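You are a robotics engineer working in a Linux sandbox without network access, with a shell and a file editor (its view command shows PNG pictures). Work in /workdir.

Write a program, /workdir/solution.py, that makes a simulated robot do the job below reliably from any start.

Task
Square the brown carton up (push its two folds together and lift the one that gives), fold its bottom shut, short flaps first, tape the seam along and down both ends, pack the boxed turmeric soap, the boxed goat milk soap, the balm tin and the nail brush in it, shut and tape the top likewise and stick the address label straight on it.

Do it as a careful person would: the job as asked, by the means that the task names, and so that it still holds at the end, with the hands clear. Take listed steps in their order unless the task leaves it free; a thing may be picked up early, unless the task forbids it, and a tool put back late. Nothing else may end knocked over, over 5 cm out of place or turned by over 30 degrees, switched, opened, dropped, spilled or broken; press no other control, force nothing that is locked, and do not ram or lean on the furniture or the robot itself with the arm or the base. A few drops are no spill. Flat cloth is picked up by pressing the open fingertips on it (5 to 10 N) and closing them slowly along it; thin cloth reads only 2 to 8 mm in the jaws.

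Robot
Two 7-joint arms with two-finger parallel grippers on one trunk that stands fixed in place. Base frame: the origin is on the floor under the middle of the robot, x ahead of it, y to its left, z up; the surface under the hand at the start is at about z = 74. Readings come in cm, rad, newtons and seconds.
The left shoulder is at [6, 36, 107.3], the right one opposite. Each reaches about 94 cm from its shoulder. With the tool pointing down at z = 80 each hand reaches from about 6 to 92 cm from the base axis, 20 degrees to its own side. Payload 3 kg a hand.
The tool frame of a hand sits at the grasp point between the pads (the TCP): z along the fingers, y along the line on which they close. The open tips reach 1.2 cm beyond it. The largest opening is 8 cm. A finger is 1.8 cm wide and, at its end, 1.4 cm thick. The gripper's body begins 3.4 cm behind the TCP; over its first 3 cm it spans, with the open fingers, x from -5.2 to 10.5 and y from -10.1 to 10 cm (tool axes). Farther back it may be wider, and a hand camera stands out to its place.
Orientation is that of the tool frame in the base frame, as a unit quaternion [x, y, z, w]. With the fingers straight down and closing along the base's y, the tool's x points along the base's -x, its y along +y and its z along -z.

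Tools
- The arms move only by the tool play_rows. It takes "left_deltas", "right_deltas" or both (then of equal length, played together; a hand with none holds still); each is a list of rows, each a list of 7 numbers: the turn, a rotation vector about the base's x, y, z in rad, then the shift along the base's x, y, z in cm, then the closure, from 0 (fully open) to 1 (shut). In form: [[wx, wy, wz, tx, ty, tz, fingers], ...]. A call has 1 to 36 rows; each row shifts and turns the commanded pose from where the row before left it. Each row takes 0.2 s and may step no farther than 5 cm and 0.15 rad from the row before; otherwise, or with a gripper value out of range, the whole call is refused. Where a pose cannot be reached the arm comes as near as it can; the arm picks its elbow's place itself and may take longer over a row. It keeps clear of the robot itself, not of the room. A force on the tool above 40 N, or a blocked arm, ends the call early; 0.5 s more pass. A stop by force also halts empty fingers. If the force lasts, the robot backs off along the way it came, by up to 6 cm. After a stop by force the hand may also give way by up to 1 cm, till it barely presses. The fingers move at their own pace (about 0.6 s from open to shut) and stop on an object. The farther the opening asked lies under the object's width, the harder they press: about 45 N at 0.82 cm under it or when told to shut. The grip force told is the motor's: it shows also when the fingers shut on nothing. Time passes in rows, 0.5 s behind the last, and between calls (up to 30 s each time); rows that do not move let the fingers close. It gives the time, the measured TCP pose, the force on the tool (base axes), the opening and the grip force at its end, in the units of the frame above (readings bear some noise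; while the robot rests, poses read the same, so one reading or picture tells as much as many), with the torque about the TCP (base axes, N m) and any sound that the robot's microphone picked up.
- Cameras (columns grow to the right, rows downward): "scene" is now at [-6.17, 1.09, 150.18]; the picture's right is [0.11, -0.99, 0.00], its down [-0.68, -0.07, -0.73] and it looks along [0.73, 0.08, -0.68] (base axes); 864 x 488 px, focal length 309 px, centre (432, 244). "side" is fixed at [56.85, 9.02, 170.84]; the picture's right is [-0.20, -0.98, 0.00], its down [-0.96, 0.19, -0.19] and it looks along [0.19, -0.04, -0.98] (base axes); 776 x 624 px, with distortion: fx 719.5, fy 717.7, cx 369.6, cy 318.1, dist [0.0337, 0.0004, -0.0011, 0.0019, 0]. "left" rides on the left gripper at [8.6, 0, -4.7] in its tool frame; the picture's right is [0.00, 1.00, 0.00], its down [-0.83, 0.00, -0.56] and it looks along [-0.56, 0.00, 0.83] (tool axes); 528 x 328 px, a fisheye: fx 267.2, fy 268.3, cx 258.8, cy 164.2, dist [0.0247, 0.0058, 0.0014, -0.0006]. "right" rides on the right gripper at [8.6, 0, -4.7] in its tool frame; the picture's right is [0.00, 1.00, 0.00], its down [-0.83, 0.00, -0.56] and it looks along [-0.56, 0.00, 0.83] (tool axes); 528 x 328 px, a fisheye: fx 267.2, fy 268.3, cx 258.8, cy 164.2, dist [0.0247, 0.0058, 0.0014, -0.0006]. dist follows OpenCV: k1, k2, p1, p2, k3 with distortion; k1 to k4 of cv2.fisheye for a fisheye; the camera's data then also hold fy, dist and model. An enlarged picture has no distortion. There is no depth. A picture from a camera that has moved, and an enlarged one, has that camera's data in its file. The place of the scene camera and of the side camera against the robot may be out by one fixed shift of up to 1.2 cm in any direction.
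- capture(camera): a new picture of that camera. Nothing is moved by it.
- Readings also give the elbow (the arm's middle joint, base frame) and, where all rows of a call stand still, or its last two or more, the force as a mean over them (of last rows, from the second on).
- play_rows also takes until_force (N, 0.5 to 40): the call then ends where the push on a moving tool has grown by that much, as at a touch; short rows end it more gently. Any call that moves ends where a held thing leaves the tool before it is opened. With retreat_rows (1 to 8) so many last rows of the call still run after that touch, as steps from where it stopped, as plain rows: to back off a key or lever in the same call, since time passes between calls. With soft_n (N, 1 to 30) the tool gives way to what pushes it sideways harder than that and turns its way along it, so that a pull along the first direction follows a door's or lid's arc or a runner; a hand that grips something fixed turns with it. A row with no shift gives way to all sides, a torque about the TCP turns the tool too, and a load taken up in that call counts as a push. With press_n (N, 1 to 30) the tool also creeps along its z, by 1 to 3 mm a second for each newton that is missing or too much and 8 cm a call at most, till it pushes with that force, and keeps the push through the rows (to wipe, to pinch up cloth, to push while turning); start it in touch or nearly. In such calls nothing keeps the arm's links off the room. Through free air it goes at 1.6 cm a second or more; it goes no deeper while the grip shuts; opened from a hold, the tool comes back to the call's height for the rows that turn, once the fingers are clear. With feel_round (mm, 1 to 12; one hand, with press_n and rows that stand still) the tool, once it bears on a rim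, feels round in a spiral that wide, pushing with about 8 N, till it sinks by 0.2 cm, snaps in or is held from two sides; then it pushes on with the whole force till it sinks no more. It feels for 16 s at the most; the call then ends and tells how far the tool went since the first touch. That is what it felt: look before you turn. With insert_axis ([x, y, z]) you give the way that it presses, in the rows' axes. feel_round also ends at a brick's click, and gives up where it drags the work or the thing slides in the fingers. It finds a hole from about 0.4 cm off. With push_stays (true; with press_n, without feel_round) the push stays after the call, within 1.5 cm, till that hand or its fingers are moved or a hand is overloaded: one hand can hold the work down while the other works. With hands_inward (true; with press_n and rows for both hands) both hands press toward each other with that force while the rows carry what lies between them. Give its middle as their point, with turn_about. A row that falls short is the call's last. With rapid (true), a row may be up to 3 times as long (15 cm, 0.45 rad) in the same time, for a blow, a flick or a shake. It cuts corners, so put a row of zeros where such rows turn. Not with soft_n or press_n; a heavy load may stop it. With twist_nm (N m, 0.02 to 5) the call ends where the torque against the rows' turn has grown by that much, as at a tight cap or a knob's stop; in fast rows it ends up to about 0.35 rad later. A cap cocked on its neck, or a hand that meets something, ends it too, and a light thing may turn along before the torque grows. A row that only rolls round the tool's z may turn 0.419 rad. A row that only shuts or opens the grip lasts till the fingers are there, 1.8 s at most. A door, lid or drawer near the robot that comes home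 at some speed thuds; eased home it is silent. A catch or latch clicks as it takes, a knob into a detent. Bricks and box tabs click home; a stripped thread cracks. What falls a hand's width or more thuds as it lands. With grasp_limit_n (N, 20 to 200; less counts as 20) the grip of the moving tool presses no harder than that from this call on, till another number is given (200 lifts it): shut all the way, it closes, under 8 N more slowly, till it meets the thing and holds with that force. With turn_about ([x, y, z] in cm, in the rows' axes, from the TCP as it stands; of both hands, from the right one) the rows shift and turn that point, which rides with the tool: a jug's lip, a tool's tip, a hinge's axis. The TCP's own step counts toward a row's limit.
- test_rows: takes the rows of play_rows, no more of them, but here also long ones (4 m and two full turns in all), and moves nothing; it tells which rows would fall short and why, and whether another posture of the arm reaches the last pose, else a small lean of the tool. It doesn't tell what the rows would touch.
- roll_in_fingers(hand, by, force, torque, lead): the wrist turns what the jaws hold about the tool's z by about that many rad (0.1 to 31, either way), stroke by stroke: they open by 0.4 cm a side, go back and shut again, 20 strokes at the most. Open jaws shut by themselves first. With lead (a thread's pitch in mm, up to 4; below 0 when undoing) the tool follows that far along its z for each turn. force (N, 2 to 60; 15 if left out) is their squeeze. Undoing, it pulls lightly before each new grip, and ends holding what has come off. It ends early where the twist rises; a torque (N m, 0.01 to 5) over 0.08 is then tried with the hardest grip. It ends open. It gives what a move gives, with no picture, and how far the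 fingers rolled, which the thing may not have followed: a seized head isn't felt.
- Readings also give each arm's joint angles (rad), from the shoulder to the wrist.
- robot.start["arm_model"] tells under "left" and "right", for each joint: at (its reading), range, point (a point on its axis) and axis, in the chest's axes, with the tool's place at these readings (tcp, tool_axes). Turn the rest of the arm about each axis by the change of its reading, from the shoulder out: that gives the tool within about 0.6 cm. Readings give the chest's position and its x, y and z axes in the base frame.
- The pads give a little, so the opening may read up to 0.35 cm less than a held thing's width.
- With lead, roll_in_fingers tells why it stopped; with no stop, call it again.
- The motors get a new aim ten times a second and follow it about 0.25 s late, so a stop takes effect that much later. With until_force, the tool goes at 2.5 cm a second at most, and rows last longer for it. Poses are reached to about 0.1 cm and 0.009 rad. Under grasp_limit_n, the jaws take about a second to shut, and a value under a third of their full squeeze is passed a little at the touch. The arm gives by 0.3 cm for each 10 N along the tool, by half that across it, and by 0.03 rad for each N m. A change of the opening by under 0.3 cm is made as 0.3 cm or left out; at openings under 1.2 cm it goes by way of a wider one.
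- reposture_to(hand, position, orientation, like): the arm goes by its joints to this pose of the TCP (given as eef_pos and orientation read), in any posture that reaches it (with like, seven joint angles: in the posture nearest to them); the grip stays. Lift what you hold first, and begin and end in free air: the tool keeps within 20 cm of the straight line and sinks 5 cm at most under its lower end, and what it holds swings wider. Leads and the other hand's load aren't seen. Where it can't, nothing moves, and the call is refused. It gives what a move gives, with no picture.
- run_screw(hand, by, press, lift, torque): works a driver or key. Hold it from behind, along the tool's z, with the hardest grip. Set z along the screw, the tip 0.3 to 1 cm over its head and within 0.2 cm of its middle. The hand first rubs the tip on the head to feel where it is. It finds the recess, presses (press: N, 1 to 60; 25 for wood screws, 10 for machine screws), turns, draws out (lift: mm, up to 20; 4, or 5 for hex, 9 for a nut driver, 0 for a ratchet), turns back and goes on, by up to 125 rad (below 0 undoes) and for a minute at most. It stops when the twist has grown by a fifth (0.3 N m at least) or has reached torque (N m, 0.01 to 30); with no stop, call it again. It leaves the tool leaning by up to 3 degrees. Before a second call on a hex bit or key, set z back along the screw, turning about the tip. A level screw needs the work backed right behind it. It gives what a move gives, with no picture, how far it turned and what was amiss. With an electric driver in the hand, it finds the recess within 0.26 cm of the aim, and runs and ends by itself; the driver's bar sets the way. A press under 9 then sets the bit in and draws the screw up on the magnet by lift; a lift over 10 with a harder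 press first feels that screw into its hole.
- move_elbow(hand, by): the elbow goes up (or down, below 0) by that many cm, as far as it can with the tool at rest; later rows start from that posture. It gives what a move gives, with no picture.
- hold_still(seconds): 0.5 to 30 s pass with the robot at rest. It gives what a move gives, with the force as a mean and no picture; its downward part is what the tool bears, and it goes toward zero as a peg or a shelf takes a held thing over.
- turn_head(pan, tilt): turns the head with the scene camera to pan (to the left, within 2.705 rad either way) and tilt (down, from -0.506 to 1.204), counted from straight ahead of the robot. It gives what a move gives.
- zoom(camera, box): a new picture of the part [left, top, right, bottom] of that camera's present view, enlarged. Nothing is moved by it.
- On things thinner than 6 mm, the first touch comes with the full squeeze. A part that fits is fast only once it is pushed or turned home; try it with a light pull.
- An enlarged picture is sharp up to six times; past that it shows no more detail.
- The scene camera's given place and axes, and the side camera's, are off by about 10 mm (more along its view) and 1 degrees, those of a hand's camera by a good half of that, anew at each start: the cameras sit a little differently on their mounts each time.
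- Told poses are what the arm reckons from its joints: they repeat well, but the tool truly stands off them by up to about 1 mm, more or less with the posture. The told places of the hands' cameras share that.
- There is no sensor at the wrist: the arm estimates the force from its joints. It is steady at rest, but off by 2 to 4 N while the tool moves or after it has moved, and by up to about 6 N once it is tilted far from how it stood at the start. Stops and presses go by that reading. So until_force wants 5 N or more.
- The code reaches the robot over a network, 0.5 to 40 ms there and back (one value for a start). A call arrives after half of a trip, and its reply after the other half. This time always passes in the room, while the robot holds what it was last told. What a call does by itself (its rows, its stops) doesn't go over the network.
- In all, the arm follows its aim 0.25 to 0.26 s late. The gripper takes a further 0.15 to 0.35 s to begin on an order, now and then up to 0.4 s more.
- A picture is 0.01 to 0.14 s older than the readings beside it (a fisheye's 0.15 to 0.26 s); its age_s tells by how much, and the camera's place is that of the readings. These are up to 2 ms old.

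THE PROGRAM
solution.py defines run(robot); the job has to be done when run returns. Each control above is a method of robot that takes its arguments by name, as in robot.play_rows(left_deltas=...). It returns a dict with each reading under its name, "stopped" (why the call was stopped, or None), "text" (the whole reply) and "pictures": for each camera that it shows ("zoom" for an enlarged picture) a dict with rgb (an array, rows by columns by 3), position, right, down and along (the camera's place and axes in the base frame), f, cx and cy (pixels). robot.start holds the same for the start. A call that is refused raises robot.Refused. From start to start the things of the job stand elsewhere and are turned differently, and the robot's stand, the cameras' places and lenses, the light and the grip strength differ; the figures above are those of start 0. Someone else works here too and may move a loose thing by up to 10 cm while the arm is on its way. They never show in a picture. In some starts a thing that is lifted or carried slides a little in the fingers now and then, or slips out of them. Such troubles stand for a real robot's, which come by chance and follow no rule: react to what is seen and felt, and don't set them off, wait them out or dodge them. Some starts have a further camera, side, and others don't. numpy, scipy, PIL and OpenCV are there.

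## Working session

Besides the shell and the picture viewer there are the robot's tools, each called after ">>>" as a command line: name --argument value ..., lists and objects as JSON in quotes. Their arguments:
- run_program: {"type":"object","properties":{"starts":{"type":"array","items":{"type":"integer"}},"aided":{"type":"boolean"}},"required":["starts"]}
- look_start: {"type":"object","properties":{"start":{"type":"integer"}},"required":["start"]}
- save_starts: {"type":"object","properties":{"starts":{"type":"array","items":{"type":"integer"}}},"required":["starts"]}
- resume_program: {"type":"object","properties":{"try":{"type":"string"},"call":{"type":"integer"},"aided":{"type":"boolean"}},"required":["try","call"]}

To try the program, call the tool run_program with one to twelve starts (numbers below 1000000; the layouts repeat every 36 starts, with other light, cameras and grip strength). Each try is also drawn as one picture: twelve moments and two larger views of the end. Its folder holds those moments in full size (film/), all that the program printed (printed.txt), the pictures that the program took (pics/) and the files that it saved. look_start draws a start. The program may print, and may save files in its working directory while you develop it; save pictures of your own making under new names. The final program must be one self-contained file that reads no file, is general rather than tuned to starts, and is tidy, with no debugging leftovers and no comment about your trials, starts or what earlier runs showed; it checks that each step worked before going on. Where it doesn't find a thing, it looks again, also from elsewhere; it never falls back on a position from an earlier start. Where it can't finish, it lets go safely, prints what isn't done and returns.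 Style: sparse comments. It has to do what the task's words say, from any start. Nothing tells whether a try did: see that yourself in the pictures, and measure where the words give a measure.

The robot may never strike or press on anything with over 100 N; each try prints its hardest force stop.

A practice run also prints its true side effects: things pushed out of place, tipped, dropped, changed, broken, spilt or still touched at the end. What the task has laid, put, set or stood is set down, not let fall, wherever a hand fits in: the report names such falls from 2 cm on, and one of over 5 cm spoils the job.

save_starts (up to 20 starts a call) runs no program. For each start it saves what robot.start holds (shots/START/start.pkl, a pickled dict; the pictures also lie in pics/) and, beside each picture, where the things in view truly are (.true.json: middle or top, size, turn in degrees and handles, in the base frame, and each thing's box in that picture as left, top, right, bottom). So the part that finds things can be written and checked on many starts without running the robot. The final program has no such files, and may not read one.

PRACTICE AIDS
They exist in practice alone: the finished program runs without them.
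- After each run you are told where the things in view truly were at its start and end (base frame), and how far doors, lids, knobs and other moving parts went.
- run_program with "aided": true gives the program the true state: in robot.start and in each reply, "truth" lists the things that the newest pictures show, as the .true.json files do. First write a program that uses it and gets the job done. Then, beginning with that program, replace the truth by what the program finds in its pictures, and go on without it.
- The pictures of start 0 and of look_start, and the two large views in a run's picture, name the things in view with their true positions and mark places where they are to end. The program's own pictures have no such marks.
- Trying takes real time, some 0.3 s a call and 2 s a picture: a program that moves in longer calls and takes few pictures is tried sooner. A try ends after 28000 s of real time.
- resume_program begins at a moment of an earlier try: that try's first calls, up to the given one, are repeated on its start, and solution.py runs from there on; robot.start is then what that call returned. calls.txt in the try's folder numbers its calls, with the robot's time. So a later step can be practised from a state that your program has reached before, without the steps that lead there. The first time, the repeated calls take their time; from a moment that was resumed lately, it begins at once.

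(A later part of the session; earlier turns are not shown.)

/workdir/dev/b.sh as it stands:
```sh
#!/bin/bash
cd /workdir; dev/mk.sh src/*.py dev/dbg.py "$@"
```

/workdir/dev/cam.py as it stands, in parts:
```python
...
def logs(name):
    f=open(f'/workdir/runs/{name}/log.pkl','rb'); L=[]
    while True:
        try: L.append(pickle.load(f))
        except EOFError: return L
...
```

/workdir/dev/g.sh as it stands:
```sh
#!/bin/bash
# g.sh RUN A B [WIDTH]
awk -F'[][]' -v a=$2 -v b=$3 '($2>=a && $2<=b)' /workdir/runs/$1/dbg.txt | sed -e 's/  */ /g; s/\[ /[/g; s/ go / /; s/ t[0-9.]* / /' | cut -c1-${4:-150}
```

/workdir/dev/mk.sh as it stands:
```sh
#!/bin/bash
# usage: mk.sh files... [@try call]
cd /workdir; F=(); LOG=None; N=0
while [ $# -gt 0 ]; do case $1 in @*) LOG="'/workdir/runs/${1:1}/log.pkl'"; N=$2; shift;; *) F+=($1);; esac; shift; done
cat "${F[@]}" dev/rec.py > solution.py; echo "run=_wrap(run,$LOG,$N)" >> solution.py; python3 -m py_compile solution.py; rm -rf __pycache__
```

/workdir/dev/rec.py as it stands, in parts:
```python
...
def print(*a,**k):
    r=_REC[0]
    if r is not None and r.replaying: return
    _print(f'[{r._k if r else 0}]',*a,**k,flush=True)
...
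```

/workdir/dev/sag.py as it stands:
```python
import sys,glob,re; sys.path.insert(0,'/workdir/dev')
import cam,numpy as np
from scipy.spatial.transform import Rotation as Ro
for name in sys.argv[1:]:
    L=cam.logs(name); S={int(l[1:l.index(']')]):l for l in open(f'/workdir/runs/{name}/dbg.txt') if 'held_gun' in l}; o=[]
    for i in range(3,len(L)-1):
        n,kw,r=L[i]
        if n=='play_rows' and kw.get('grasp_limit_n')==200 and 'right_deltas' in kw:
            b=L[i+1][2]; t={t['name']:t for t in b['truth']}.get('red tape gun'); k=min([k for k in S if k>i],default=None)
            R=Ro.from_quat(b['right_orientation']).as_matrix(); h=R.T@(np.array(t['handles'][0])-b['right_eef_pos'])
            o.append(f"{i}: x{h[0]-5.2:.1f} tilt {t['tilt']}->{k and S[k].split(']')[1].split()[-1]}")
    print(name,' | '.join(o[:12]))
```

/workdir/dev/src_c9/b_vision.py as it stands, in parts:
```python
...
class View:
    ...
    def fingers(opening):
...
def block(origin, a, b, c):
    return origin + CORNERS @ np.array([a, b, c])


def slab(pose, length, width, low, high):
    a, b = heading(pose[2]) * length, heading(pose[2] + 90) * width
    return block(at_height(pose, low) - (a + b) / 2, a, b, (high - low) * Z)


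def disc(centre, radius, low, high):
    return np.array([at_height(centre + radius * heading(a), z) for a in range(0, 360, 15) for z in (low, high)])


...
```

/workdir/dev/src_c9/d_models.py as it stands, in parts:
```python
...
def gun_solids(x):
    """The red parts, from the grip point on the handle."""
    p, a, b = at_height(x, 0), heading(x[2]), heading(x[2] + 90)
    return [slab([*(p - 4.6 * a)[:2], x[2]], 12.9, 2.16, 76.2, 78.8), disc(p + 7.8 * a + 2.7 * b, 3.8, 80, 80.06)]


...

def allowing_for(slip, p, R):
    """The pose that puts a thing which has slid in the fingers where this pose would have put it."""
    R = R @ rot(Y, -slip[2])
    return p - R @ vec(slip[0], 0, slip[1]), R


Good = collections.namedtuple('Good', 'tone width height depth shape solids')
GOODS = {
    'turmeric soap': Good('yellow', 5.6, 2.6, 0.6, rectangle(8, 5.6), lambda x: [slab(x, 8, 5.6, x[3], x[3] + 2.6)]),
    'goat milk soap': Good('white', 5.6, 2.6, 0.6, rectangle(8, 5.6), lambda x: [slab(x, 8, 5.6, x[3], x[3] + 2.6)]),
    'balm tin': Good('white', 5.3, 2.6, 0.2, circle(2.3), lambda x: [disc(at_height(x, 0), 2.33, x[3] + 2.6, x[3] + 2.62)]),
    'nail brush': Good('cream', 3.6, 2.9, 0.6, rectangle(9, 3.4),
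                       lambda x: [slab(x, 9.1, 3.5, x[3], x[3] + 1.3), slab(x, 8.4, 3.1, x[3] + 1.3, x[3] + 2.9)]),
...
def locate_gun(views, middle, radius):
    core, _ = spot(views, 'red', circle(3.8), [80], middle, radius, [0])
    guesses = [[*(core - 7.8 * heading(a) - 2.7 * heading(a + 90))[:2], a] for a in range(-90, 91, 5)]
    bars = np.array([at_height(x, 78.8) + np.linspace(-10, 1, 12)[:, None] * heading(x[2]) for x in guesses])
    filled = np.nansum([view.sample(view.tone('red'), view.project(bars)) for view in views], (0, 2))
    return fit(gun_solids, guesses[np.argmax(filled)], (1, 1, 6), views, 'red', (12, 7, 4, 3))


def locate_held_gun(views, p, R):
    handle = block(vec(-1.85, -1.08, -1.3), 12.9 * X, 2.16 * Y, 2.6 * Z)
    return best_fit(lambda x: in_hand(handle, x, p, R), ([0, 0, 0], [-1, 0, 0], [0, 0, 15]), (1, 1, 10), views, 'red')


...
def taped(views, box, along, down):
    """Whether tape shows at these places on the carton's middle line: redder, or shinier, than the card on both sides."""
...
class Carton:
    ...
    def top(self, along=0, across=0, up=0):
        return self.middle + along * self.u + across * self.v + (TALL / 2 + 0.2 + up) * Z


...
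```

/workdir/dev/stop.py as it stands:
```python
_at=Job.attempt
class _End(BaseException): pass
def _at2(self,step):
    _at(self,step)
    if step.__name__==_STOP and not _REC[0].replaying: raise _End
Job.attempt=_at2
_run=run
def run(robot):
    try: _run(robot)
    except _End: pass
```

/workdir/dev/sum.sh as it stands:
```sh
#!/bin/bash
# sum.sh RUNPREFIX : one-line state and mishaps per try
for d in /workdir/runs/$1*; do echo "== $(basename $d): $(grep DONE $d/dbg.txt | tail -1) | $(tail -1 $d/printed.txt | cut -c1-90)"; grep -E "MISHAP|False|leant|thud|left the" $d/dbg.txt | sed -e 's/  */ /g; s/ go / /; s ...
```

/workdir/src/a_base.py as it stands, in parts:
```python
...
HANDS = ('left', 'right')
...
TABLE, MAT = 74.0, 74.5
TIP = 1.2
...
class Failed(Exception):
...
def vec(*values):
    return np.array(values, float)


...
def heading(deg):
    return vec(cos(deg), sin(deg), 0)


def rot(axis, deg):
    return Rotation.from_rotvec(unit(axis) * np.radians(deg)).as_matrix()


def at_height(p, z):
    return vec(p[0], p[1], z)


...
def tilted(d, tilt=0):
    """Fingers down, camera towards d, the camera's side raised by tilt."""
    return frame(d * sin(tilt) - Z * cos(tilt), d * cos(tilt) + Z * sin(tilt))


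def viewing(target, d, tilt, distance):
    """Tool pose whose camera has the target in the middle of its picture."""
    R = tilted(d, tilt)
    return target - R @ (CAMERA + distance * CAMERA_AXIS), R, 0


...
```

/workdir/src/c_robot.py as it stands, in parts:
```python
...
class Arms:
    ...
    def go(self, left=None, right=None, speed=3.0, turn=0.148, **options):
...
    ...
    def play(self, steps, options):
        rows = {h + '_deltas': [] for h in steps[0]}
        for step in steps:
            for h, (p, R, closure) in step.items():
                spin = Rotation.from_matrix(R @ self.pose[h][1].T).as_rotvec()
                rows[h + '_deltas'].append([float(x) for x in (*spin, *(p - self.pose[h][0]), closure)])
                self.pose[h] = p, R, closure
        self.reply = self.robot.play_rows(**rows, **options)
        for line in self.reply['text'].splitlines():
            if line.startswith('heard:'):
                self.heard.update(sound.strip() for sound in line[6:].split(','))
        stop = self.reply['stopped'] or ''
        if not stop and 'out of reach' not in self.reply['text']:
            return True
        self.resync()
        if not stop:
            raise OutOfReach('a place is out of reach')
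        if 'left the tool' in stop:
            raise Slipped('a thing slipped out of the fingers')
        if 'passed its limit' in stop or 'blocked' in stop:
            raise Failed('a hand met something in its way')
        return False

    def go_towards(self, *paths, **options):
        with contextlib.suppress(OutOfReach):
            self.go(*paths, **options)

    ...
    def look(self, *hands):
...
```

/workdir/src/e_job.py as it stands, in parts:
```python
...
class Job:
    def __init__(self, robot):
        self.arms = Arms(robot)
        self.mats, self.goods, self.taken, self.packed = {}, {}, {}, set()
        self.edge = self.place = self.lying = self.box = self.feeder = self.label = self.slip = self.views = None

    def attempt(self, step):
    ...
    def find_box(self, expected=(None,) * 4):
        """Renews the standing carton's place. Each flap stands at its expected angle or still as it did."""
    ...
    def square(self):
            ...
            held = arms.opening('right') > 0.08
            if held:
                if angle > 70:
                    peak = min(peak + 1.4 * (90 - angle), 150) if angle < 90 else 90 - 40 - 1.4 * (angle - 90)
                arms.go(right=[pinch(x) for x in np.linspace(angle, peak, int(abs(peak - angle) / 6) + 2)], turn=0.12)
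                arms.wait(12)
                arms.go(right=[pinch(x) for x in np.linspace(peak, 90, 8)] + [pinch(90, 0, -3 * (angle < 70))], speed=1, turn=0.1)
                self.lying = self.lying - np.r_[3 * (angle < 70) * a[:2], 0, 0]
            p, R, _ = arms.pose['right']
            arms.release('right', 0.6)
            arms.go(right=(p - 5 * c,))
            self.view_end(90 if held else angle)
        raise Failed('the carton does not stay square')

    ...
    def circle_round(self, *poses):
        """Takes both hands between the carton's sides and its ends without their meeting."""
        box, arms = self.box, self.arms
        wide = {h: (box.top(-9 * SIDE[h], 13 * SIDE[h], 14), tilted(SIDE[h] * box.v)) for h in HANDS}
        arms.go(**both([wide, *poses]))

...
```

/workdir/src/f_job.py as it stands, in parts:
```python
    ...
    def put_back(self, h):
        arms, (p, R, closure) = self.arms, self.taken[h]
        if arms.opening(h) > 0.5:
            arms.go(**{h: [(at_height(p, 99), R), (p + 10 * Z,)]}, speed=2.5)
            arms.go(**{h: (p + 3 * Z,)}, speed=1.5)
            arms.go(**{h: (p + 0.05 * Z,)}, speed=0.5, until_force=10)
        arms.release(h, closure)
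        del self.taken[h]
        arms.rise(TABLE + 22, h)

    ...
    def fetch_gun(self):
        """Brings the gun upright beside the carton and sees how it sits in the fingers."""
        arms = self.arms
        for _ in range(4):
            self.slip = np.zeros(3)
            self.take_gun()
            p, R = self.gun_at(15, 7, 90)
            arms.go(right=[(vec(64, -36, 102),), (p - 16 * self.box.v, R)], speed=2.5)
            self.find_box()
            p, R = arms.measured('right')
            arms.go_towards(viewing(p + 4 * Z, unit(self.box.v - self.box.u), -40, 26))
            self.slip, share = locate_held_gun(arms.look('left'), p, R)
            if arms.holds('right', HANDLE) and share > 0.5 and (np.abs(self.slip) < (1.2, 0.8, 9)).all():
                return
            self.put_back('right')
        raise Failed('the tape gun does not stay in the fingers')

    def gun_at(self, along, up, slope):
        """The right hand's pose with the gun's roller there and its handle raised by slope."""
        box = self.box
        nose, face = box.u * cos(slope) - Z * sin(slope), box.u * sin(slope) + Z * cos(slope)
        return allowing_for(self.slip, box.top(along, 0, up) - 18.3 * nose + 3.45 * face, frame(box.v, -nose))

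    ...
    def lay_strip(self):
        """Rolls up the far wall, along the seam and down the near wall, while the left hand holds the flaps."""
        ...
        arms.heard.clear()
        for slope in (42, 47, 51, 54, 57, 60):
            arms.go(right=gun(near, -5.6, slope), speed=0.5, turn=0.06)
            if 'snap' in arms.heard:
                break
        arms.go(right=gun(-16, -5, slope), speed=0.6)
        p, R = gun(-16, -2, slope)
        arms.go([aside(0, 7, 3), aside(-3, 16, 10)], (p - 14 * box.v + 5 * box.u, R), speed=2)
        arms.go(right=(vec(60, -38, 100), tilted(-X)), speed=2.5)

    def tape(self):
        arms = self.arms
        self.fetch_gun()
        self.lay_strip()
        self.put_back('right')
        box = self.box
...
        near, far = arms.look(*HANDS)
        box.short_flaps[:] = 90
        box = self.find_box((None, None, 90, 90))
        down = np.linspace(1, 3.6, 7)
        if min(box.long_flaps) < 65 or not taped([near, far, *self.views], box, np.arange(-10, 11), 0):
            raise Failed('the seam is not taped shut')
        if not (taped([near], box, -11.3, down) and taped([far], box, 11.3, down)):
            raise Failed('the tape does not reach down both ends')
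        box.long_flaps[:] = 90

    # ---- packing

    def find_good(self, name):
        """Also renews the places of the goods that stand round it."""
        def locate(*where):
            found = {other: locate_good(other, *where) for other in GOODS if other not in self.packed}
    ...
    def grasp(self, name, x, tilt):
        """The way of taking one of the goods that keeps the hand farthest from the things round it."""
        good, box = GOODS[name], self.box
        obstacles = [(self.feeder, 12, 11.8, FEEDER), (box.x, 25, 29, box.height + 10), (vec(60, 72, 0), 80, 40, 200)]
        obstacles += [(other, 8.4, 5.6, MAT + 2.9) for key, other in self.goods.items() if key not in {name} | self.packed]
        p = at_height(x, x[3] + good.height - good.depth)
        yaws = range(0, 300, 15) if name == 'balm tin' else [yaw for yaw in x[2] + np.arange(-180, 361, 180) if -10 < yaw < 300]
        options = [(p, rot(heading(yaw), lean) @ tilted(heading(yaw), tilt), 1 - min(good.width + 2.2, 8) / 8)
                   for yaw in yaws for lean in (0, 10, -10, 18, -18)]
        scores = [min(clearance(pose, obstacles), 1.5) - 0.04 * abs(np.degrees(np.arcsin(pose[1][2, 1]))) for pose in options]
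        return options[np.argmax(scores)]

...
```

```bash
cd /workdir; python3 - <<'E'
def sub(f,a,b):
    s=open(f).read(); assert s.count(a)==1,(f,a,s.count(a)); open(f,'w').write(s.replace(a,b))
A,C,D,Ej,F='src/a_base.py','src/c_robot.py','src/d_models.py','src/e_job.py','src/f_job.py'
# gun: grip 0.7 cm nearer its weight
sub(D,"slab([*(p - 4.6 * a)[:2], x[2]], 12.9, 2.16, 76.2, 78.8), disc(p + 7.8 * a + 2.7 * b","slab([*(p - 5.3 * a)[:2], x[2]], 12.9, 2.16, 76.2, 78.8), disc(p + 7.1 * a + 2.7 * b")
sub(D,"core - 7.8 * heading(a)","core - 7.1 * heading(a)")
sub(D,"np.linspace(-10, 1, 12)","np.linspace(-10.7, 0.3, 12)")
sub(D,"block(vec(-1.85, -1.08, -1.3)","block(vec(-1.15, -1.08, -1.3)")
sub(F,"- 18.3 * nose + 3.45 * face","- 17.6 * nose + 3.45 * face")
sub(F,'''            arms.go(**{h: [(at_height(p, 99), R), (p + 10 * Z,)]}, speed=2.5)
            arms.go(**{h: (p + 3 * Z,)}, speed=1.5)
''','''            arms.go(**{h: [(at_height(p, 99), R if h == 'left' else sideways(R)), (p + 10 * Z,)]}, speed=2.5)
            arms.go(**{h: (p + 2 * Z, R)}, speed=0.8)
''')
sub(F,'''            p, R = self.gun_at(15, 7, 90)
            arms.go(right=[(vec(64, -36, 102),), (p - 16 * self.box.v, R)], speed=2.5)
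''','''            p, R, _ = arms.pose['right']
            arms.go(right=(p + 6 * Z, sideways(R)), speed=0.6)
            p, R = self.gun_at(15, 7, 90)
            arms.go(right=[(vec(64, -36, 102),), (p - 16 * self.box.v, R)], speed=2.5)
''')
sub(F,"arms.go(right=(vec(60, -38, 100), tilted(-X)), speed=2.5)","arms.go(right=(vec(60, -36, 100), sideways(tilted(-X))), speed=2.5)")
sub(D,'''def allowing_for(''','''def sideways(R):
    """The right hand leant over, so that the gun's heavy head turns it less in the fingers."""
    return R @ rot(X, -40)


def allowing_for(''')
# goods
sub(D,"Good = collections.namedtuple('Good', 'tone width height depth shape solids')","Good = collections.namedtuple('Good', 'tone length width height depth shape solids')")
sub(D,"Good('yellow', 5.6,","Good('yellow', 8, 5.6,"); sub(D,"Good('white', 5.6,","Good('white', 8, 5.6,")
sub(D,"Good('white', 5.3,","Good('white', 5.3, 5.3,"); sub(D,"Good('cream', 3.6,","Good('cream', 9, 3.6,")
sub(F,'''        obstacles += [(other, 8.4, 5.6, MAT + 2.9) for key, other in self.goods.items() if key not in {name} | self.packed]
        p = at_height(x, x[3] + good.height - good.depth)
''','''        obstacles += [(other, GOODS[key].length, GOODS[key].width, MAT + GOODS[key].height)
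                      for key, other in self.goods.items() if key not in {name} | self.packed]
        opening = min(good.width + 2.2, 8)

        def option(yaw, lean):
            R = rot(heading(yaw), lean) @ tilted(heading(yaw), tilt)
            lowest = np.abs(R[2]) @ vec(0.9, opening / 2 + 1.4, TIP)
            return at_height(x, x[3] + max(good.height - good.depth, lowest + 0.2)), R, 1 - opening / 8

''')
sub(F,'''        options = [(p, rot(heading(yaw), lean) @ tilted(heading(yaw), tilt), 1 - min(good.width + 2.2, 8) / 8)
                   for yaw in yaws for lean in (0, 10, -10, 18, -18)]
''','''        options = [option(yaw, lean) for yaw in yaws for lean in (0, 10, -10, 18, -18)]
''')
# tape check
sub(C,"        if not stop:\n","        if not stop or 'the other arm' in stop:\n")
s=open(F).read(); i=s.index('    def tape(self):'); j=s.index('    # ---- packing')
s=s[:i]+'''    def tape(self):
        arms = self.arms
        if not self.strip_laid:
            self.fetch_gun()
            self.lay_strip()
            self.strip_laid = True
            self.put_back('right')
        box = self.box
        arms.go_towards(viewing(box.top(-11, 0, -3), -box.u, -25, 24), viewing(box.top(11.3, 0, -3), rot(Z, -50) @ box.u, -12, 19))
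        near, far = arms.look(*HANDS)
        self.circle_round()
        box.short_flaps[:] = 90
        box = self.find_box((None, None, 90, 90))
        self.strip_laid = False
        down = np.linspace(1, 3.6, 7)
        if min(box.long_flaps) < 65 or not taped([near, far, *self.views], box, np.arange(-10, 11), 0):
            raise Failed('the seam is not taped shut')
        if not (taped([near], box, -11.3, down) and taped([far], box, 11.3, down)):
            raise Failed('the tape does not reach down both ends')
        box.long_flaps[:] = 90

'''+s[j:]
open(F,'w').write(s)
sub(Ej,"        self.mats, self.goods, self.taken, self.packed = {}, {}, {}, set()\n","        self.mats, self.goods, self.taken, self.packed = {}, {}, {}, set()\n        self.strip_laid = False\n")
E
python3 - <<'E'
import glob
exec(''.join(open(f).read() for f in sorted(glob.glob('/workdir/src/*.py'))))
print(sideways(tilted(-X)).round(2))
E
grep -n "take_gun" runs/077_start117/dbg.txt | head -2 | cut -c1-100; grep -n "DONE fold_long" runs/077_start69/dbg.txt runs/077_start117/dbg.txt
```

```text
[[-1.    0.    0.  ]
 [ 0.    0.77  0.64]
 [ 0.    0.64 -0.77]]
107:[149]   go take_gun:1084 t228.8 r [ 73.48 -36.58  95.9 ] F[ 1 -1  4] w7.98 M[ 0.1  0.1 -0. ]
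108:[151] SEE take_gun:1084 gun [ 68.48 -39.87  10.04] 1.00 | TRUE [72.2, -37.4, 77.4] yaw 10.0 tilt
runs/077_start69/dbg.txt:103:[145] DONE fold_long_flaps 221.0
runs/077_start69/dbg.txt:433:[526] DONE fold_long_flaps 853.0
runs/077_start117/dbg.txt:106:[148] DONE fold_long_flaps 225.6
```

```bash
cd /workdir; echo "_STOP='tape'" > dev/st.py; dev/b.sh dev/st.py dev/stop.py @077_start117 148
```

```text
(no output)
```

>>> resume_program --try "077_start117" --call 148 --aided true

```text
start 117: the program ran to its end; ended at 1011 s after 475 calls; force stops 0; side effects: none; picture: runs/078_start117/film.png
truly, at the start (base frame, cm): brown carton middle [72.2, 2.6, 74.2], turned -93.0 degrees; boxed turmeric soap middle [62.4, 22.2, 75.8], turned -84.0 degrees; brown carton inside top [67.9, 2.8, 81.8], turned -93.0 degrees; boxed goat milk soap middle [61.6, 34.2, 75.8], turned -79.0 degrees; balm tin middle [72.4, 22.4, 75.8], turned -86.0 degrees; nail brush middle [72.0, 34.4, 75.9], turned -92.0 degrees; address label middle [85.9, 26.1, 81.5], turned -126.0 degrees; brown carton back wall middle [71.4, -12.4, 75.1], turned to 178.0 degrees (shut 90.0, open 0.0); brown carton back bottom flap middle [62.7, -12.0, 75.1], turned to 0.0 degrees (shut 90.0, open 0.0); brown carton right bottom flap middle [62.9, -15.5, 74.4], turned to -0.0 degrees (shut 90.0, open 0.0); brown carton back top flap middle [80.0, -12.9, 75.1], turned to 0.0 degrees (shut 90.0, open 0.0); goods mat middle [67.2, 28.5, 74.2], turned -86.0 degrees; red tape gun middle [72.2, -37.4, 77.4], turned 10.0 degrees; brown carton front bottom flap middle [63.5, 3.0, 74.2], turned to 0.0 degrees (shut 90.0, open 0.0); brown carton left bottom flap middle [64.1, 6.5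, 74.8], turned to 0.0 degrees (shut 90.0, open 0.0); brown carton left wall middle [72.3, 6.1, 74.8], turned to 2.0 degrees (shut 90.0, open 0.0)
truly, at the end (base frame, cm): brown carton middle [69.6, 3.1, 86.4], turned 164.0 degrees; boxed turmeric soap middle [65.4, 21.7, 75.8], turned -71.0 degrees; brown carton inside top [67.5, -4.3, 90.6], turned 164.0 degrees; boxed goat milk soap middle [61.6, 34.2, 75.8], turned -79.0 degrees; balm tin middle [72.4, 22.4, 75.8], turned -86.0 degrees; nail brush middle [72.0, 34.4, 75.9], turned -92.0 degrees; address label middle [85.9, 26.1, 81.5], turned -126.0 degrees; brown carton front bottom flap middle [68.6, -0.6, 91.2], turned to 90.5 degrees (shut 90.0, open 0.0); brown carton back bottom flap middle [66.3, -8.0, 91.2], turned to 90.4 degrees (shut 90.0, open 0.0); brown carton right bottom flap middle [60.3, -2.3, 90.6], turned to 93.0 degrees (shut 90.0, open 0.0); brown carton left bottom flap middle [74.5, -6.2, 90.5], turned to 94.6 degrees (shut 90.0, open 0.0); brown carton back wall middle [65.2, -11.6, 86.4], turned to 90.9 degrees (shut 90.0, open 0.0); brown carton left wall middle [78.2, -7.3, 86.4], turned to 89.1 degrees (shut 90.0, open 0.0); brown carton right wall middle [56.6, -1.3, 86.4], turned to 89.1 degrees (shut 90.0, open 0.0); brown carton front top flap middle [69.6, 3.0, 77.8], turned to 1.8 degrees (shut 90.0, open 0.0); brown carton back top flap middle [65.3, -11.6, 77.8], turned to 1.1 degrees (shut 90.0, open 0.0)
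truly, parts that move: brown carton back wall turns from 90 (shut) to 0 (open) degrees: 178 at the start, 45.3 to 178 on the way, 90.9 at the end; brown carton back bottom flap turns from 90 (shut) to 0 (open) degrees: 0 at the start, -1.9 to 90.5 on the way, 90.4 at the end; brown carton right bottom flap turns from 90 (shut) to 0 (open) degrees: -0 at the start, -0 to 155.7 on the way, 93 at the end; brown carton back top flap turns from 90 (shut) to 0 (open) degrees: 0 at the start, -0.3 to 2.2 on the way, 1.1 at the end; brown carton front bottom flap turns from 90 (shut) to 0 (open) degrees: 0 at the start, 0 to 90.6 on the way, 90.5 at the end; brown carton left bottom flap turns from 90 (shut) to 0 (open) degrees: 0 at the start, 0 to 161 on the way, 94.6 at the end; brown carton left wall turns from 90 (shut) to 0 (open) degrees: 2 at the start, 2 to 134.7 on the way, 89.1 at the end; brown carton left top flap turns from 90 (shut) to 0 (open) degrees: 0 at the start, 0 to 0 on the way, -0 at the end
[623] Stopped: the tape does not reach down both ends. Not done: tape the bottom; turn the carton over; spread the top flaps; pack the goods; fold the top's short flaps; fold the top's long flaps; tape the top; stick the label on; check the label.
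```

```bash
cd /workdir; r=$(ls -d runs/*_start117 | tail -1); r=${r#runs/}; python3 dev/sag.py $r; dev/g.sh $r 151 167 130; dev/sum.sh $r; grep -E "put_back|TAPED" runs/$r/dbg.txt | sed -e 's/  */ /g' | cut -c1-130
```

```text
078_start117 156: x1.0 tilt 0->0.68 | 245: x0.7 tilt 1->18.07 | 268: x0.6 tilt 2->15.75 | 291: x0.8 tilt 0->15.01 | 314: x0.6 tilt 0->14.96 | 347: x0.8 tilt 0->15.65 | 370: x0.6 tilt 1->1.05 | 458: x0.7 tilt 0->0.21 | 548: x0.7 tilt 0->0.37
[151] SEE take_gun:1090 gun [69.18 -39.76 10.05] 1.00 | TRUE [72.2, -37.4, 77.4] yaw 10.0 tilt 0 [[63.3, -40.8, 77.4]]
[152] take_gun:1091 r [69.31 -39.69 84.49] F[1 -3 1] w6.39 M[0.2 0.1 0.1]
[154] FIT take_gun:1092 [69.15 -39.74 10.06] 0.97
[155] lift:1061 r [69.29 -39.58 77.42] F[1 0 2] w6.39
[156] lift:1063 r [69.29 -39.59 77.41] F[1 0 2] w2.21
[157] lift:1066 r [69.29 -39.62 81.42] F[0 1 -4] w2.21
[158] fetch_gun:1106 r [69.3 -39.57 87.44] F[1 -2 -5] w2.21 M[-0.1 0.4 0.2]
[159] fetch_gun:1108 r [80.3 -25.02 116.07] F[2 -1 -5] w2.21 M[0.4 0.1 0.2]
[160] find_box:724 l [69.45 3.63 107.45] F[0 1 1] w0.0 e28
[162] SEE find_box:724 standing [67.08 -4.54 -16.34 90.78 73.56 73.02 50.59 50.2 ] 0.88 | TRUE mid [66.95 -4.5 86.4 ] front [69.2,
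[163] fetch_gun:1111 l [72.28 -8.92 125.19] F[2 0 0] w8.0 e25
[164] fetch_gun:1111 l [72.85 -11.74 129.14] F[3 1 1] w8.0 e23
[166] SEE held_gun [0.15 0.21 0.68] 0.81 | TRUE [6.14 0. -0.04] [-3.16 1.75 0.06] 77.0 91
[167] lay_strip:1155 l [64.14 -4.04 100.93] F[3 0 0] w8.0 e24
== 078_start117: [148] DONE fold_long_flaps 225.6 | [623] Stopped: the tape does not reach down both ends. Not done: tape the bottom; turn the
[229] TAPED 11.3 False
[229] MISHAP the tape does not reach down both ends ['tape:1204'] None
[329] MISHAP the tape gun does not stay in the fingers ['tape:1189', 'fetch_gun:1116'] None
[442] TAPED 11.3 False
[442] MISHAP the tape does not reach down both ends ['tape:1204'] None
[532] TAPED 11.3 False
[532] MISHAP the tape does not reach down both ends ['tape:1204'] None
[619] TAPED 11.3 False
[213] go put_back:1078 t336.5 r [ 69.39 -39.77 87.55] F[ 2 1 -2] w2.21
[214] go put_back:1079 t339.1 r [ 69.3 -39.89 79.46] F[ 0 -2 -4] w2.21
[215] go put_back:1080 t340.4 r [ 69.34 -39.79 77.66] F[-1 -2 1] w2.21
[216] go put_back:1081 t342.5 r [ 69.4 -39.78 77.53] F[ 1 -2 1] w6.42
[217] go put_back:1083 t344.4 r [ 69.34 -39.77 96.12] F[ 0 -1 0] w6.42
[229] TAPED 0.0 True
[229] TAPED -11.3 True
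[229] TAPED 11.3 False
[256] go put_back:1078 t400.7 r [ 69.25 -39.97 87.46] F[ 2 1 -2] w2.21
[257] go put_back:1079 t403.2 r [ 69.22 -40.02 79.55] F[ 0 -2 0] w2.21
[258] go put_back:1080 t404.6 r [ 69.19 -40.02 77.62] F[ 0 -1 1] w2.21
[259] go put_back:1081 t406.5 r [ 69.25 -40.04 77.46] F[ 2 -3 5] w6.37
[260] go put_back:1083 t408.4 r [ 69.21 -40. 96.04] F[ 0 -1 0] w6.37
[279] go put_back:1078 t443.2 r [ 69.35 -40.21 87.6 ] F[ 1 1 -2] w2.21
[280] go put_back:1079 t445.7 r [ 69.3 -40.23 79.66] F[0 0 0] w2.21
[281] go put_back:1080 t447.1 r [ 69.36 -40.21 77.66] F[ 1 -2 2] w2.21
[282] go put_back:1081 t449.0 r [ 69.34 -40.15 77.64] F[ 0 -2 1] w6.44
[283] go put_back:1083 t450.9 r [ 69.28 -40.16 96.19] F[ 2 -3 0] w6.44
[302] go put_back:1078 t485.2 r [ 69.45 -40.33 87.61] F[ 0 -1 -3] w2.21
[303] go put_back:1079 t487.7 r [ 69.43 -40.28 79.76] F[-3 -1 3] w2.21
[304] go put_back:1080 t489.1 r [ 69.44 -40.37 77.83] F[-1 1 1] w2.21
[305] go put_back:1081 t491.6 r [ 69.45 -40.29 77.7 ] F[ 1 -3 2] w6.37
[306] go put_back:1083 t493.5 r [ 69.46 -40.26 96.15] F[ 2 -3 1] w6.37
[325] go put_back:1078 t527.7 r [ 69.29 -40.54 87.78] F[ 2 -2 -2] w2.21
[326] go put_back:1079 t530.2 r [ 69.27 -40.53 79.76] F[2 0 0] w2.21
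[327] go put_back:1080 t531.5 r [ 69.24 -40.63 77.83] F[-1 -3 0] w2.21
[328] go put_back:1081 t534.5 r [ 69.25 -40.62 77.84] F[ 0 -2 1] w6.44
[329] go put_back:1083 t536.4 r [ 69.22 -40.52 96.34] F[ 0 -2 1] w6.44
[358] go put_back:1078 t581.5 r [ 69.47 -40.62 87.46] F[ 1 0 -4] w2.21
[359] go put_back:1079 t584.0 r [ 69.46 -40.64 79.5 ] F[ 0 -2 1] w2.21
[360] go put_back:1080 t585.4 r [ 69.44 -40.67 77.52] F[ 1 -2 2] w2.21
[361] go put_back:1081 t587.5 r [ 69.47 -40.65 77.38] F[ 2 -3 2] w6.37
[362] go put_back:1083 t589.4 r [ 69.44 -40.66 96.04] F[ 0 -1 0] w6.37
[426] go put_back:1078 t700.8 r [ 69.4 -40.86 87.57] F[ 1 -1 -2] w2.21
[427] go put_back:1079 t703.3 r [ 69.43 -40.93 79.7 ] F[ 0 -2 1] w2.21
[428] go put_back:1080 t704.6 r [ 69.36 -40.91 77.74] F[ 1 -3 1] w2.21
[429] go put_back:1081 t706.5 r [ 69.38 -40.88 77.69] F[ 0 -2 1] w6.37
[430] go put_back:1083 t708.4 r [ 69.34 -40.84 96.23] F[ 0 -2 1] w6.37
[442] TAPED 0.0 True
[442] TAPED -11.3 True
[442] TAPED 11.3 False
[516] go put_back:1078 t841.3 r [ 69.58 -40.85 87.67] F[ 2 0 -2] w2.21
[517] go put_back:1079 t844.6 r [ 69.62 -40.84 79.59] F[0 0 0] w2.21
[518] go put_back:1080 t846.0 r [ 69.62 -40.85 77.67] F[-1 -3 2] w2.21
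[519] go put_back:1081 t847.9 r [ 69.61 -40.86 77.61] F[ 0 -1 1] w6.39
[520] go put_back:1083 t850.0 r [ 69.55 -40.87 96.22] F[ 0 -1 0] w6.39
[532] TAPED 0.0 True
[532] TAPED -11.3 True
[532] TAPED 11.3 False
[602] go put_back:1078 t981.9 r [ 69.88 -40.45 87.52] F[ 1 0 -3] w2.21
[603] go put_back:1079 t984.6 r [ 69.88 -40.44 79.53] F[ 0 -1 -2] w2.21
[604] go put_back:1080 t986.1 r [ 69.86 -40.51 77.59] F[ 0 -2 0] w2.21
[605] go put_back:1081 t988.2 r [ 69.89 -40.43 77.59] F[-1 -2 1] w6.44
[606] go put_back:1083 t990.2 r [ 69.86 -40.46 96.06] F[-1 -1 0] w6.44
[619] TAPED 0.0 True
[619] TAPED -11.3 True
[619] TAPED 11.3 False
```

```bash
cd /workdir; cat dev/unf.py; dev/g.sh 078_start117 172 182 130; grep -n "tape:" runs/078_start117/dbg.txt | head -8 | cut -c1-200
```

```text
import sys; sys.path.insert(0,'/workdir/dev')
from off import *
import re
def lastbox(name,n):
    x=None
    for l in open(f'/workdir/runs/{name}/dbg.txt'):
        m=re.match(r'\[(\d+)\] SEE find_box\S* standing \[(.*?)\]',l)
        if m and int(m[1])<=n: x=np.array(m[2].split(),float); z=l
    return Carton(x,BOTTOM_UP if ' 86.' in z.split('TRUE')[1][:40] else UPRIGHT)
def surface(b,s,w):
    s,w=np.broadcast_arrays(s,w); e=11.3
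    return b.top()+np.clip(s,-e,e)[...,None]*b.u+w[...,None]*b.v-np.maximum(np.abs(s)-e,0)[...,None]*Z
def unfold(b,v,k=12):
    P=surface(b,np.arange(-21.5,21.5,1/k)[None],np.arange(7.5,-7.5,-1/k)[:,None])
    uv=v.project(P).astype(np.float32); im=cv2.remap(v.rgb[:,:,::-1].astype(np.uint8),uv[...,0],uv[...,1],cv2.INTER_CUBIC)
    for s in (-11.3,11.3,-16.3,16.3): cv2.line(im,(int((s+21.5)*k),0),(int((s+21.5)*k),14),(255,255,0),1)
    cv2.putText(im,f'{v.n}{v.h[0]}',(3,16),0,.5,(0,255,255),1)
    return im
def views(name):
    V,E,T=load(name); calib({h:V[h][:7] for h in V},E); return V
if __name__=='__main__':
    ims=[]
    for name in sys.argv[1:]:
        V=views(name)
        for h in HANDS:
            v=V[h][-1]; b=lastbox(name,v.n); ims+=[draw(v),unfold(b,v)]
    show(ims,2,600)
[172] meet_wall:1128 r [86.43 -10.39 103.64] F[2 -2 -4] w2.21 M[0.2 0. 0.5]
[173] meet_wall:1128 r [86.24 -10.33 103.64] F[1 0 -3] w2.21 M[0. -0. 0.4]
[174] meet_wall:1128 r [85.98 -10.23 103.63] F[2 -1 -2] w2.21 M[-0.1 -0. 0.4]
[175] meet_wall:1128 r [85.76 -10.19 103.62] F[2 -3 -4] w2.21 M[0. -0. 0.5]
[176] meet_wall:1128 r [85.48 -10.13 103.68] F[1 -2 -4] w2.21 M[0.1 -0.2 0.3]
[177] meet_wall:1128 r [85.3 -10.1 103.62] F[5 -2 -5] w2.21 M[0.1 -0.6 0.4]
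[178] lay_strip:1160 r [84.86 -10.01 106.91] F[4 -3 -5] w2.23 M[0. -0.6 0.3] >> heard: rip
[179] lay_strip:1162 r [78.82 -8.09 110.49] F[3 -2 -3] w2.21 M[0.1 0.2 0.5]
[180] lay_strip:1164 r [78.88 -8.13 110.1 ] F[1 -1 -4] w2.21 M[0.1 0.2 0.3]
[181] lay_strip:1164 r [78.85 -8.14 110.08] F[0 -1 -2] w2.21 M[0.1 0.2 0.2]
[182] lay_strip:1164 r [78.8 -8.12 110.08] F[1 -1 4] w2.21 M[0. 0.2 0.2] >> heard: snap, rip
171:[218]   go tape:1194 t346.0 l [ 61.47   8.14 102.  ] F[0 0 0] w8.0 e33 r [ 72.66 -31.02  96.89] F[ 1 -2  3] w8.0
172:[219]   go tape:1194 t348.1 l [ 51.59   3.71 100.77] F[0 2 1] w8.0 e31 r [ 77.24 -18.79  98.18] F[ 1 -1  2] w8.0
173:[220]   go tape:1194 t349.4 l [ 45.98   1.26 100.07] F[3 1 1] w8.0 e31 r [ 79.9  -11.75  98.81] F[ 1 -3  2] w8.0
181:[229] MISHAP the tape does not reach down both ends ['tape:1204'] None
264:[329] MISHAP the tape gun does not stay in the fingers ['tape:1189', 'fetch_gun:1116'] None
355:[431]   go tape:1194 t710.7 l [ 61.68   8.76 102.09] F[2 3 2] w8.0 e33 r [ 72.6  -31.69  97.1 ] F[ 1 -3  1] w7.98
356:[432]   go tape:1194 t712.6 l [ 51.82   4.26 100.8 ] F[2 2 1] w8.0 e31 r [ 77.12 -19.    98.15] F[ 2 -1  3] w7.98
357:[433]   go tape:1194 t714.2 l [46.14  1.73 99.98] F[3 1 2] w8.0 e31 r [ 79.6  -11.61  98.9 ] F[ 0 -2  1] w7.98
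```

```bash
cd /workdir; python3 - <<'E'
import sys; sys.path.insert(0,'/workdir/dev')
import cam,cv2,numpy as np
L=cam.logs('078_start117')
ims=[]
for a,b in ((218,226),(608,616)):
  for i in range(a,b):
    n,kw,r=L[i]
    if n=='capture' and kw['camera']=='right': print(i,kw); ims.append(r['pictures'][kw['camera']]['rgb']); break
cv2.imwrite('/workdir/dev/s.png',np.hstack(ims)[:,:,::-1])
E
```

```text
223 {'camera': 'right'}
613 {'camera': 'right'}
```

View /workdir/dev/s.png

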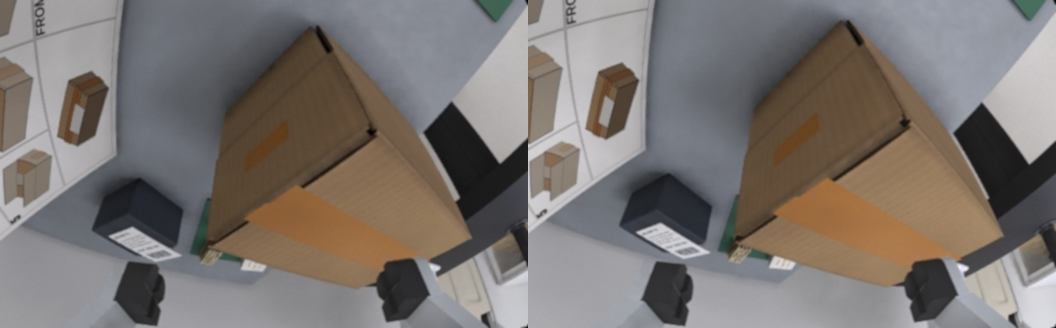

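```bash
cd /workdir; ls; wc -l src/*.py; cat src/a_base.py src/c_robot.py
```

```text
dev
pics
runs
shots
solution.py
src
start0
   95 src/a_base.py
  216 src/b_vision.py
  133 src/c_robot.py
  195 src/d_models.py
  415 src/e_job.py
  341 src/f_job.py
 1395 total
"""Erects a carton, tapes its bottom, packs it, tapes its top and labels it (cm, degrees, newtons)."""
import collections
import contextlib
import itertools

import cv2
import numpy as np
from scipy.spatial.transform import Rotation

X, Y, Z = np.eye(3)
HANDS = ('left', 'right')
SIDE = {'left': 1, 'right': -1}
TABLE, MAT = 74.0, 74.5
TIP = 1.2
CAMERA = np.array([8.6, 0, -4.7])
CAMERA_AXIS = np.array([-0.562, 0, 0.827])


class Failed(Exception):
    pass


class OutOfReach(Failed):
    pass


class Slipped(Failed):
    pass


def vec(*values):
    return np.array(values, float)


def unit(v):
    return np.asarray(v, float) / np.linalg.norm(v)


def sin(deg):
    return np.sin(np.radians(deg))


def cos(deg):
    return np.cos(np.radians(deg))


def heading(deg):
    return vec(cos(deg), sin(deg), 0)


def rot(axis, deg):
    return Rotation.from_rotvec(unit(axis) * np.radians(deg)).as_matrix()


def at_height(p, z):
    return vec(p[0], p[1], z)


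def wrap(deg, period=360):
    return (deg + period / 2) % period - period / 2


def frame(z, x):
    """Tool axes with the fingers along z and the camera towards x."""
    z = unit(z)
    x = unit(x - z * (z @ x))
    return np.column_stack([x, np.cross(z, x), z])


def tilted(d, tilt=0):
    """Fingers down, camera towards d, the camera's side raised by tilt."""
    return frame(d * sin(tilt) - Z * cos(tilt), d * cos(tilt) + Z * sin(tilt))


def viewing(target, d, tilt, distance):
    """Tool pose whose camera has the target in the middle of its picture."""
    R = tilted(d, tilt)
    return target - R @ (CAMERA + distance * CAMERA_AXIS), R, 0


def clasping(middle, yaw, half, pitch=0, slope=9):
    """Both hands' fingertips on either side of a point, turned by pitch about the line between them."""
    down = heading(yaw) * sin(pitch) - Z * cos(pitch)
    poses = {}
    for h in HANDS:
        out = SIDE[h] * heading(yaw + 90)
        R = frame(down * sin(slope) - out * cos(slope), -out * sin(slope) - down * cos(slope))
        poses[h] = middle + half * out - R @ vec(0.9, 0, TIP), R, 0.55
    return poses


def both(poses):
    return {h: [pose[h] for pose in poses] for h in HANDS}


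# ---------------------------------------------------------------- motion

def attitude(h, R):
    """A hand's lean from the vertical and the heading of its camera, unwrapped to the wrist's range (rad)."""
    axis = np.cross(-Z, R[:, 2])
    lean = axis / np.sinc(np.arccos(np.clip(-R[2, 2], -1, 1)) / np.pi)
    x = Rotation.from_rotvec(-lean).apply(R[:, 0])
    middle = 130 - 60 * SIDE[h] * R[1, 2]
    return np.r_[lean, np.radians(wrap(SIDE[h] * np.degrees(np.arctan2(x[1], x[0])) - middle) + middle)]


def axes(h, attitude):
    return Rotation.from_rotvec(attitude[:3]).as_matrix() @ tilted(heading(SIDE[h] * np.degrees(attitude[3])))


class Arms:
    """Drives both hands through waypoints (position, axes, closure) and keeps the commanded poses."""

    def __init__(self, robot):
        self.robot, self.reply = robot, robot.start
        self.pose, self.eyes, self.heard = {}, {}, set()
        for h in HANDS:
            self.pose[h] = (*self.measured(h), 1 - min(self.opening(h), 8) / 8)

    def measured(self, h):
        return np.array(self.reply[h + '_eef_pos']), Rotation.from_quat(self.reply[h + '_orientation']).as_matrix()

    def opening(self, h):
        return self.reply[h + '_width']

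    def force(self, h):
        return np.array(self.reply[h + '_force'])

    def torque(self, h):
        return np.array(self.reply[h + '_ft_torque'])

    def resync(self):
        self.pose = {h: (*self.measured(h), self.pose[h][2]) for h in HANDS}

    def go(self, left=None, right=None, speed=3.0, turn=0.148, **options):
        """Speed and turn are per row. A waypoint may leave parts out. False if a touch ended the move."""
        paths = {h: [path] if isinstance(path, tuple) else path
                 for h, path in zip(HANDS, (left, right)) if path is not None}
        now = {h: self.pose[h] for h in paths}
        steps = []
        for i in range(max(map(len, paths.values()))):
            goal, begin, change = {}, {}, {}
            for h, path in paths.items():
                given = path[min(i, len(path) - 1)] + (None, None)
                goal[h] = tuple(old if new is None else new for old, new in zip(now[h], given))
                begin[h] = attitude(h, now[h][1])
                change[h] = attitude(h, goal[h][1]) - begin[h]
            need = max(max(np.linalg.norm(goal[h][0] - now[h][0]) / speed,
                           (np.linalg.norm(change[h][:3]) + abs(change[h][3])) / turn) for h in paths)
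            count = max(1, int(np.ceil(need - 1e-6)))
            for share in np.arange(1, count + 1) / count:
                steps.append({h: (now[h][0] + share * (goal[h][0] - now[h][0]),
                                  axes(h, begin[h] + share * change[h]), goal[h][2]) for h in paths})
            now = goal
        swinging = 'left' in paths and speed >= 2
        while steps:
            count = int(np.clip((47 - self.reply['left_elbow'][1]) / 2, 3, 36)) if swinging else 36
            if not self.play(steps[:count], options):
                return False
            if swinging and self.reply['left_elbow'][1] > 41:
                self.raise_elbow()
            steps = steps[count:]
        return True

    def play(self, steps, options):
        rows = {h + '_deltas': [] for h in steps[0]}
        for step in steps:
            for h, (p, R, closure) in step.items():
                spin = Rotation.from_matrix(R @ self.pose[h][1].T).as_rotvec()
                rows[h + '_deltas'].append([float(x) for x in (*spin, *(p - self.pose[h][0]), closure)])
                self.pose[h] = p, R, closure
        self.reply = self.robot.play_rows(**rows, **options)
        for line in self.reply['text'].splitlines():
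            if line.startswith('heard:'):
                self.heard.update(sound.strip() for sound in line[6:].split(','))
        stop = self.reply['stopped'] or ''
        if not stop and 'out of reach' not in self.reply['text']:
            return True
        self.resync()
        if not stop or 'the other arm' in stop:
            raise OutOfReach('a place is out of reach')
        if 'left the tool' in stop:
            raise Slipped('a thing slipped out of the fingers')
        if 'passed its limit' in stop or 'blocked' in stop:
            raise Failed('a hand met something in its way')
        return False

    def go_towards(self, *paths, **options):
        with contextlib.suppress(OutOfReach):
            self.go(*paths, **options)

    def rise(self, z, *hands):
        low = {h: (at_height(self.pose[h][0], z),) for h in hands or HANDS if self.pose[h][0][2] < z - 0.5}
        if low:
            self.go_towards(**low)

    def reposture(self, h, p, R, like):
        self.reply = self.robot.reposture_to(hand=h, position=p.tolist(), like=like,
                                             orientation=Rotation.from_matrix(R).as_quat().tolist())
        self.resync()

    def raise_elbow(self):
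        """Keeps the left elbow off the wall beside the table."""
        self.reply = self.robot.move_elbow(hand='left', by=15)

    def grip(self, h, closure, **options):
        return self.go(**{h: (None, None, closure)}, **options)

    def release(self, h, closure):
        self.go(**{h: [(None, None, closure)] * 5})

    def holds(self, h, width):
        return abs(self.opening(h) - width) < 0.45

    def wait(self, seconds):
        self.reply = self.robot.hold_still(seconds=seconds)

    def look(self, *hands):
        self.wait(0.5)
        views = []
        for h in hands:
            shot = self.robot.capture(camera=h)['pictures'][h]
            if h not in self.eyes:
                self.eyes[h] = Eye(shot)
            views.append(View(self.eyes[h], shot, self.opening(h)))
        return views
```

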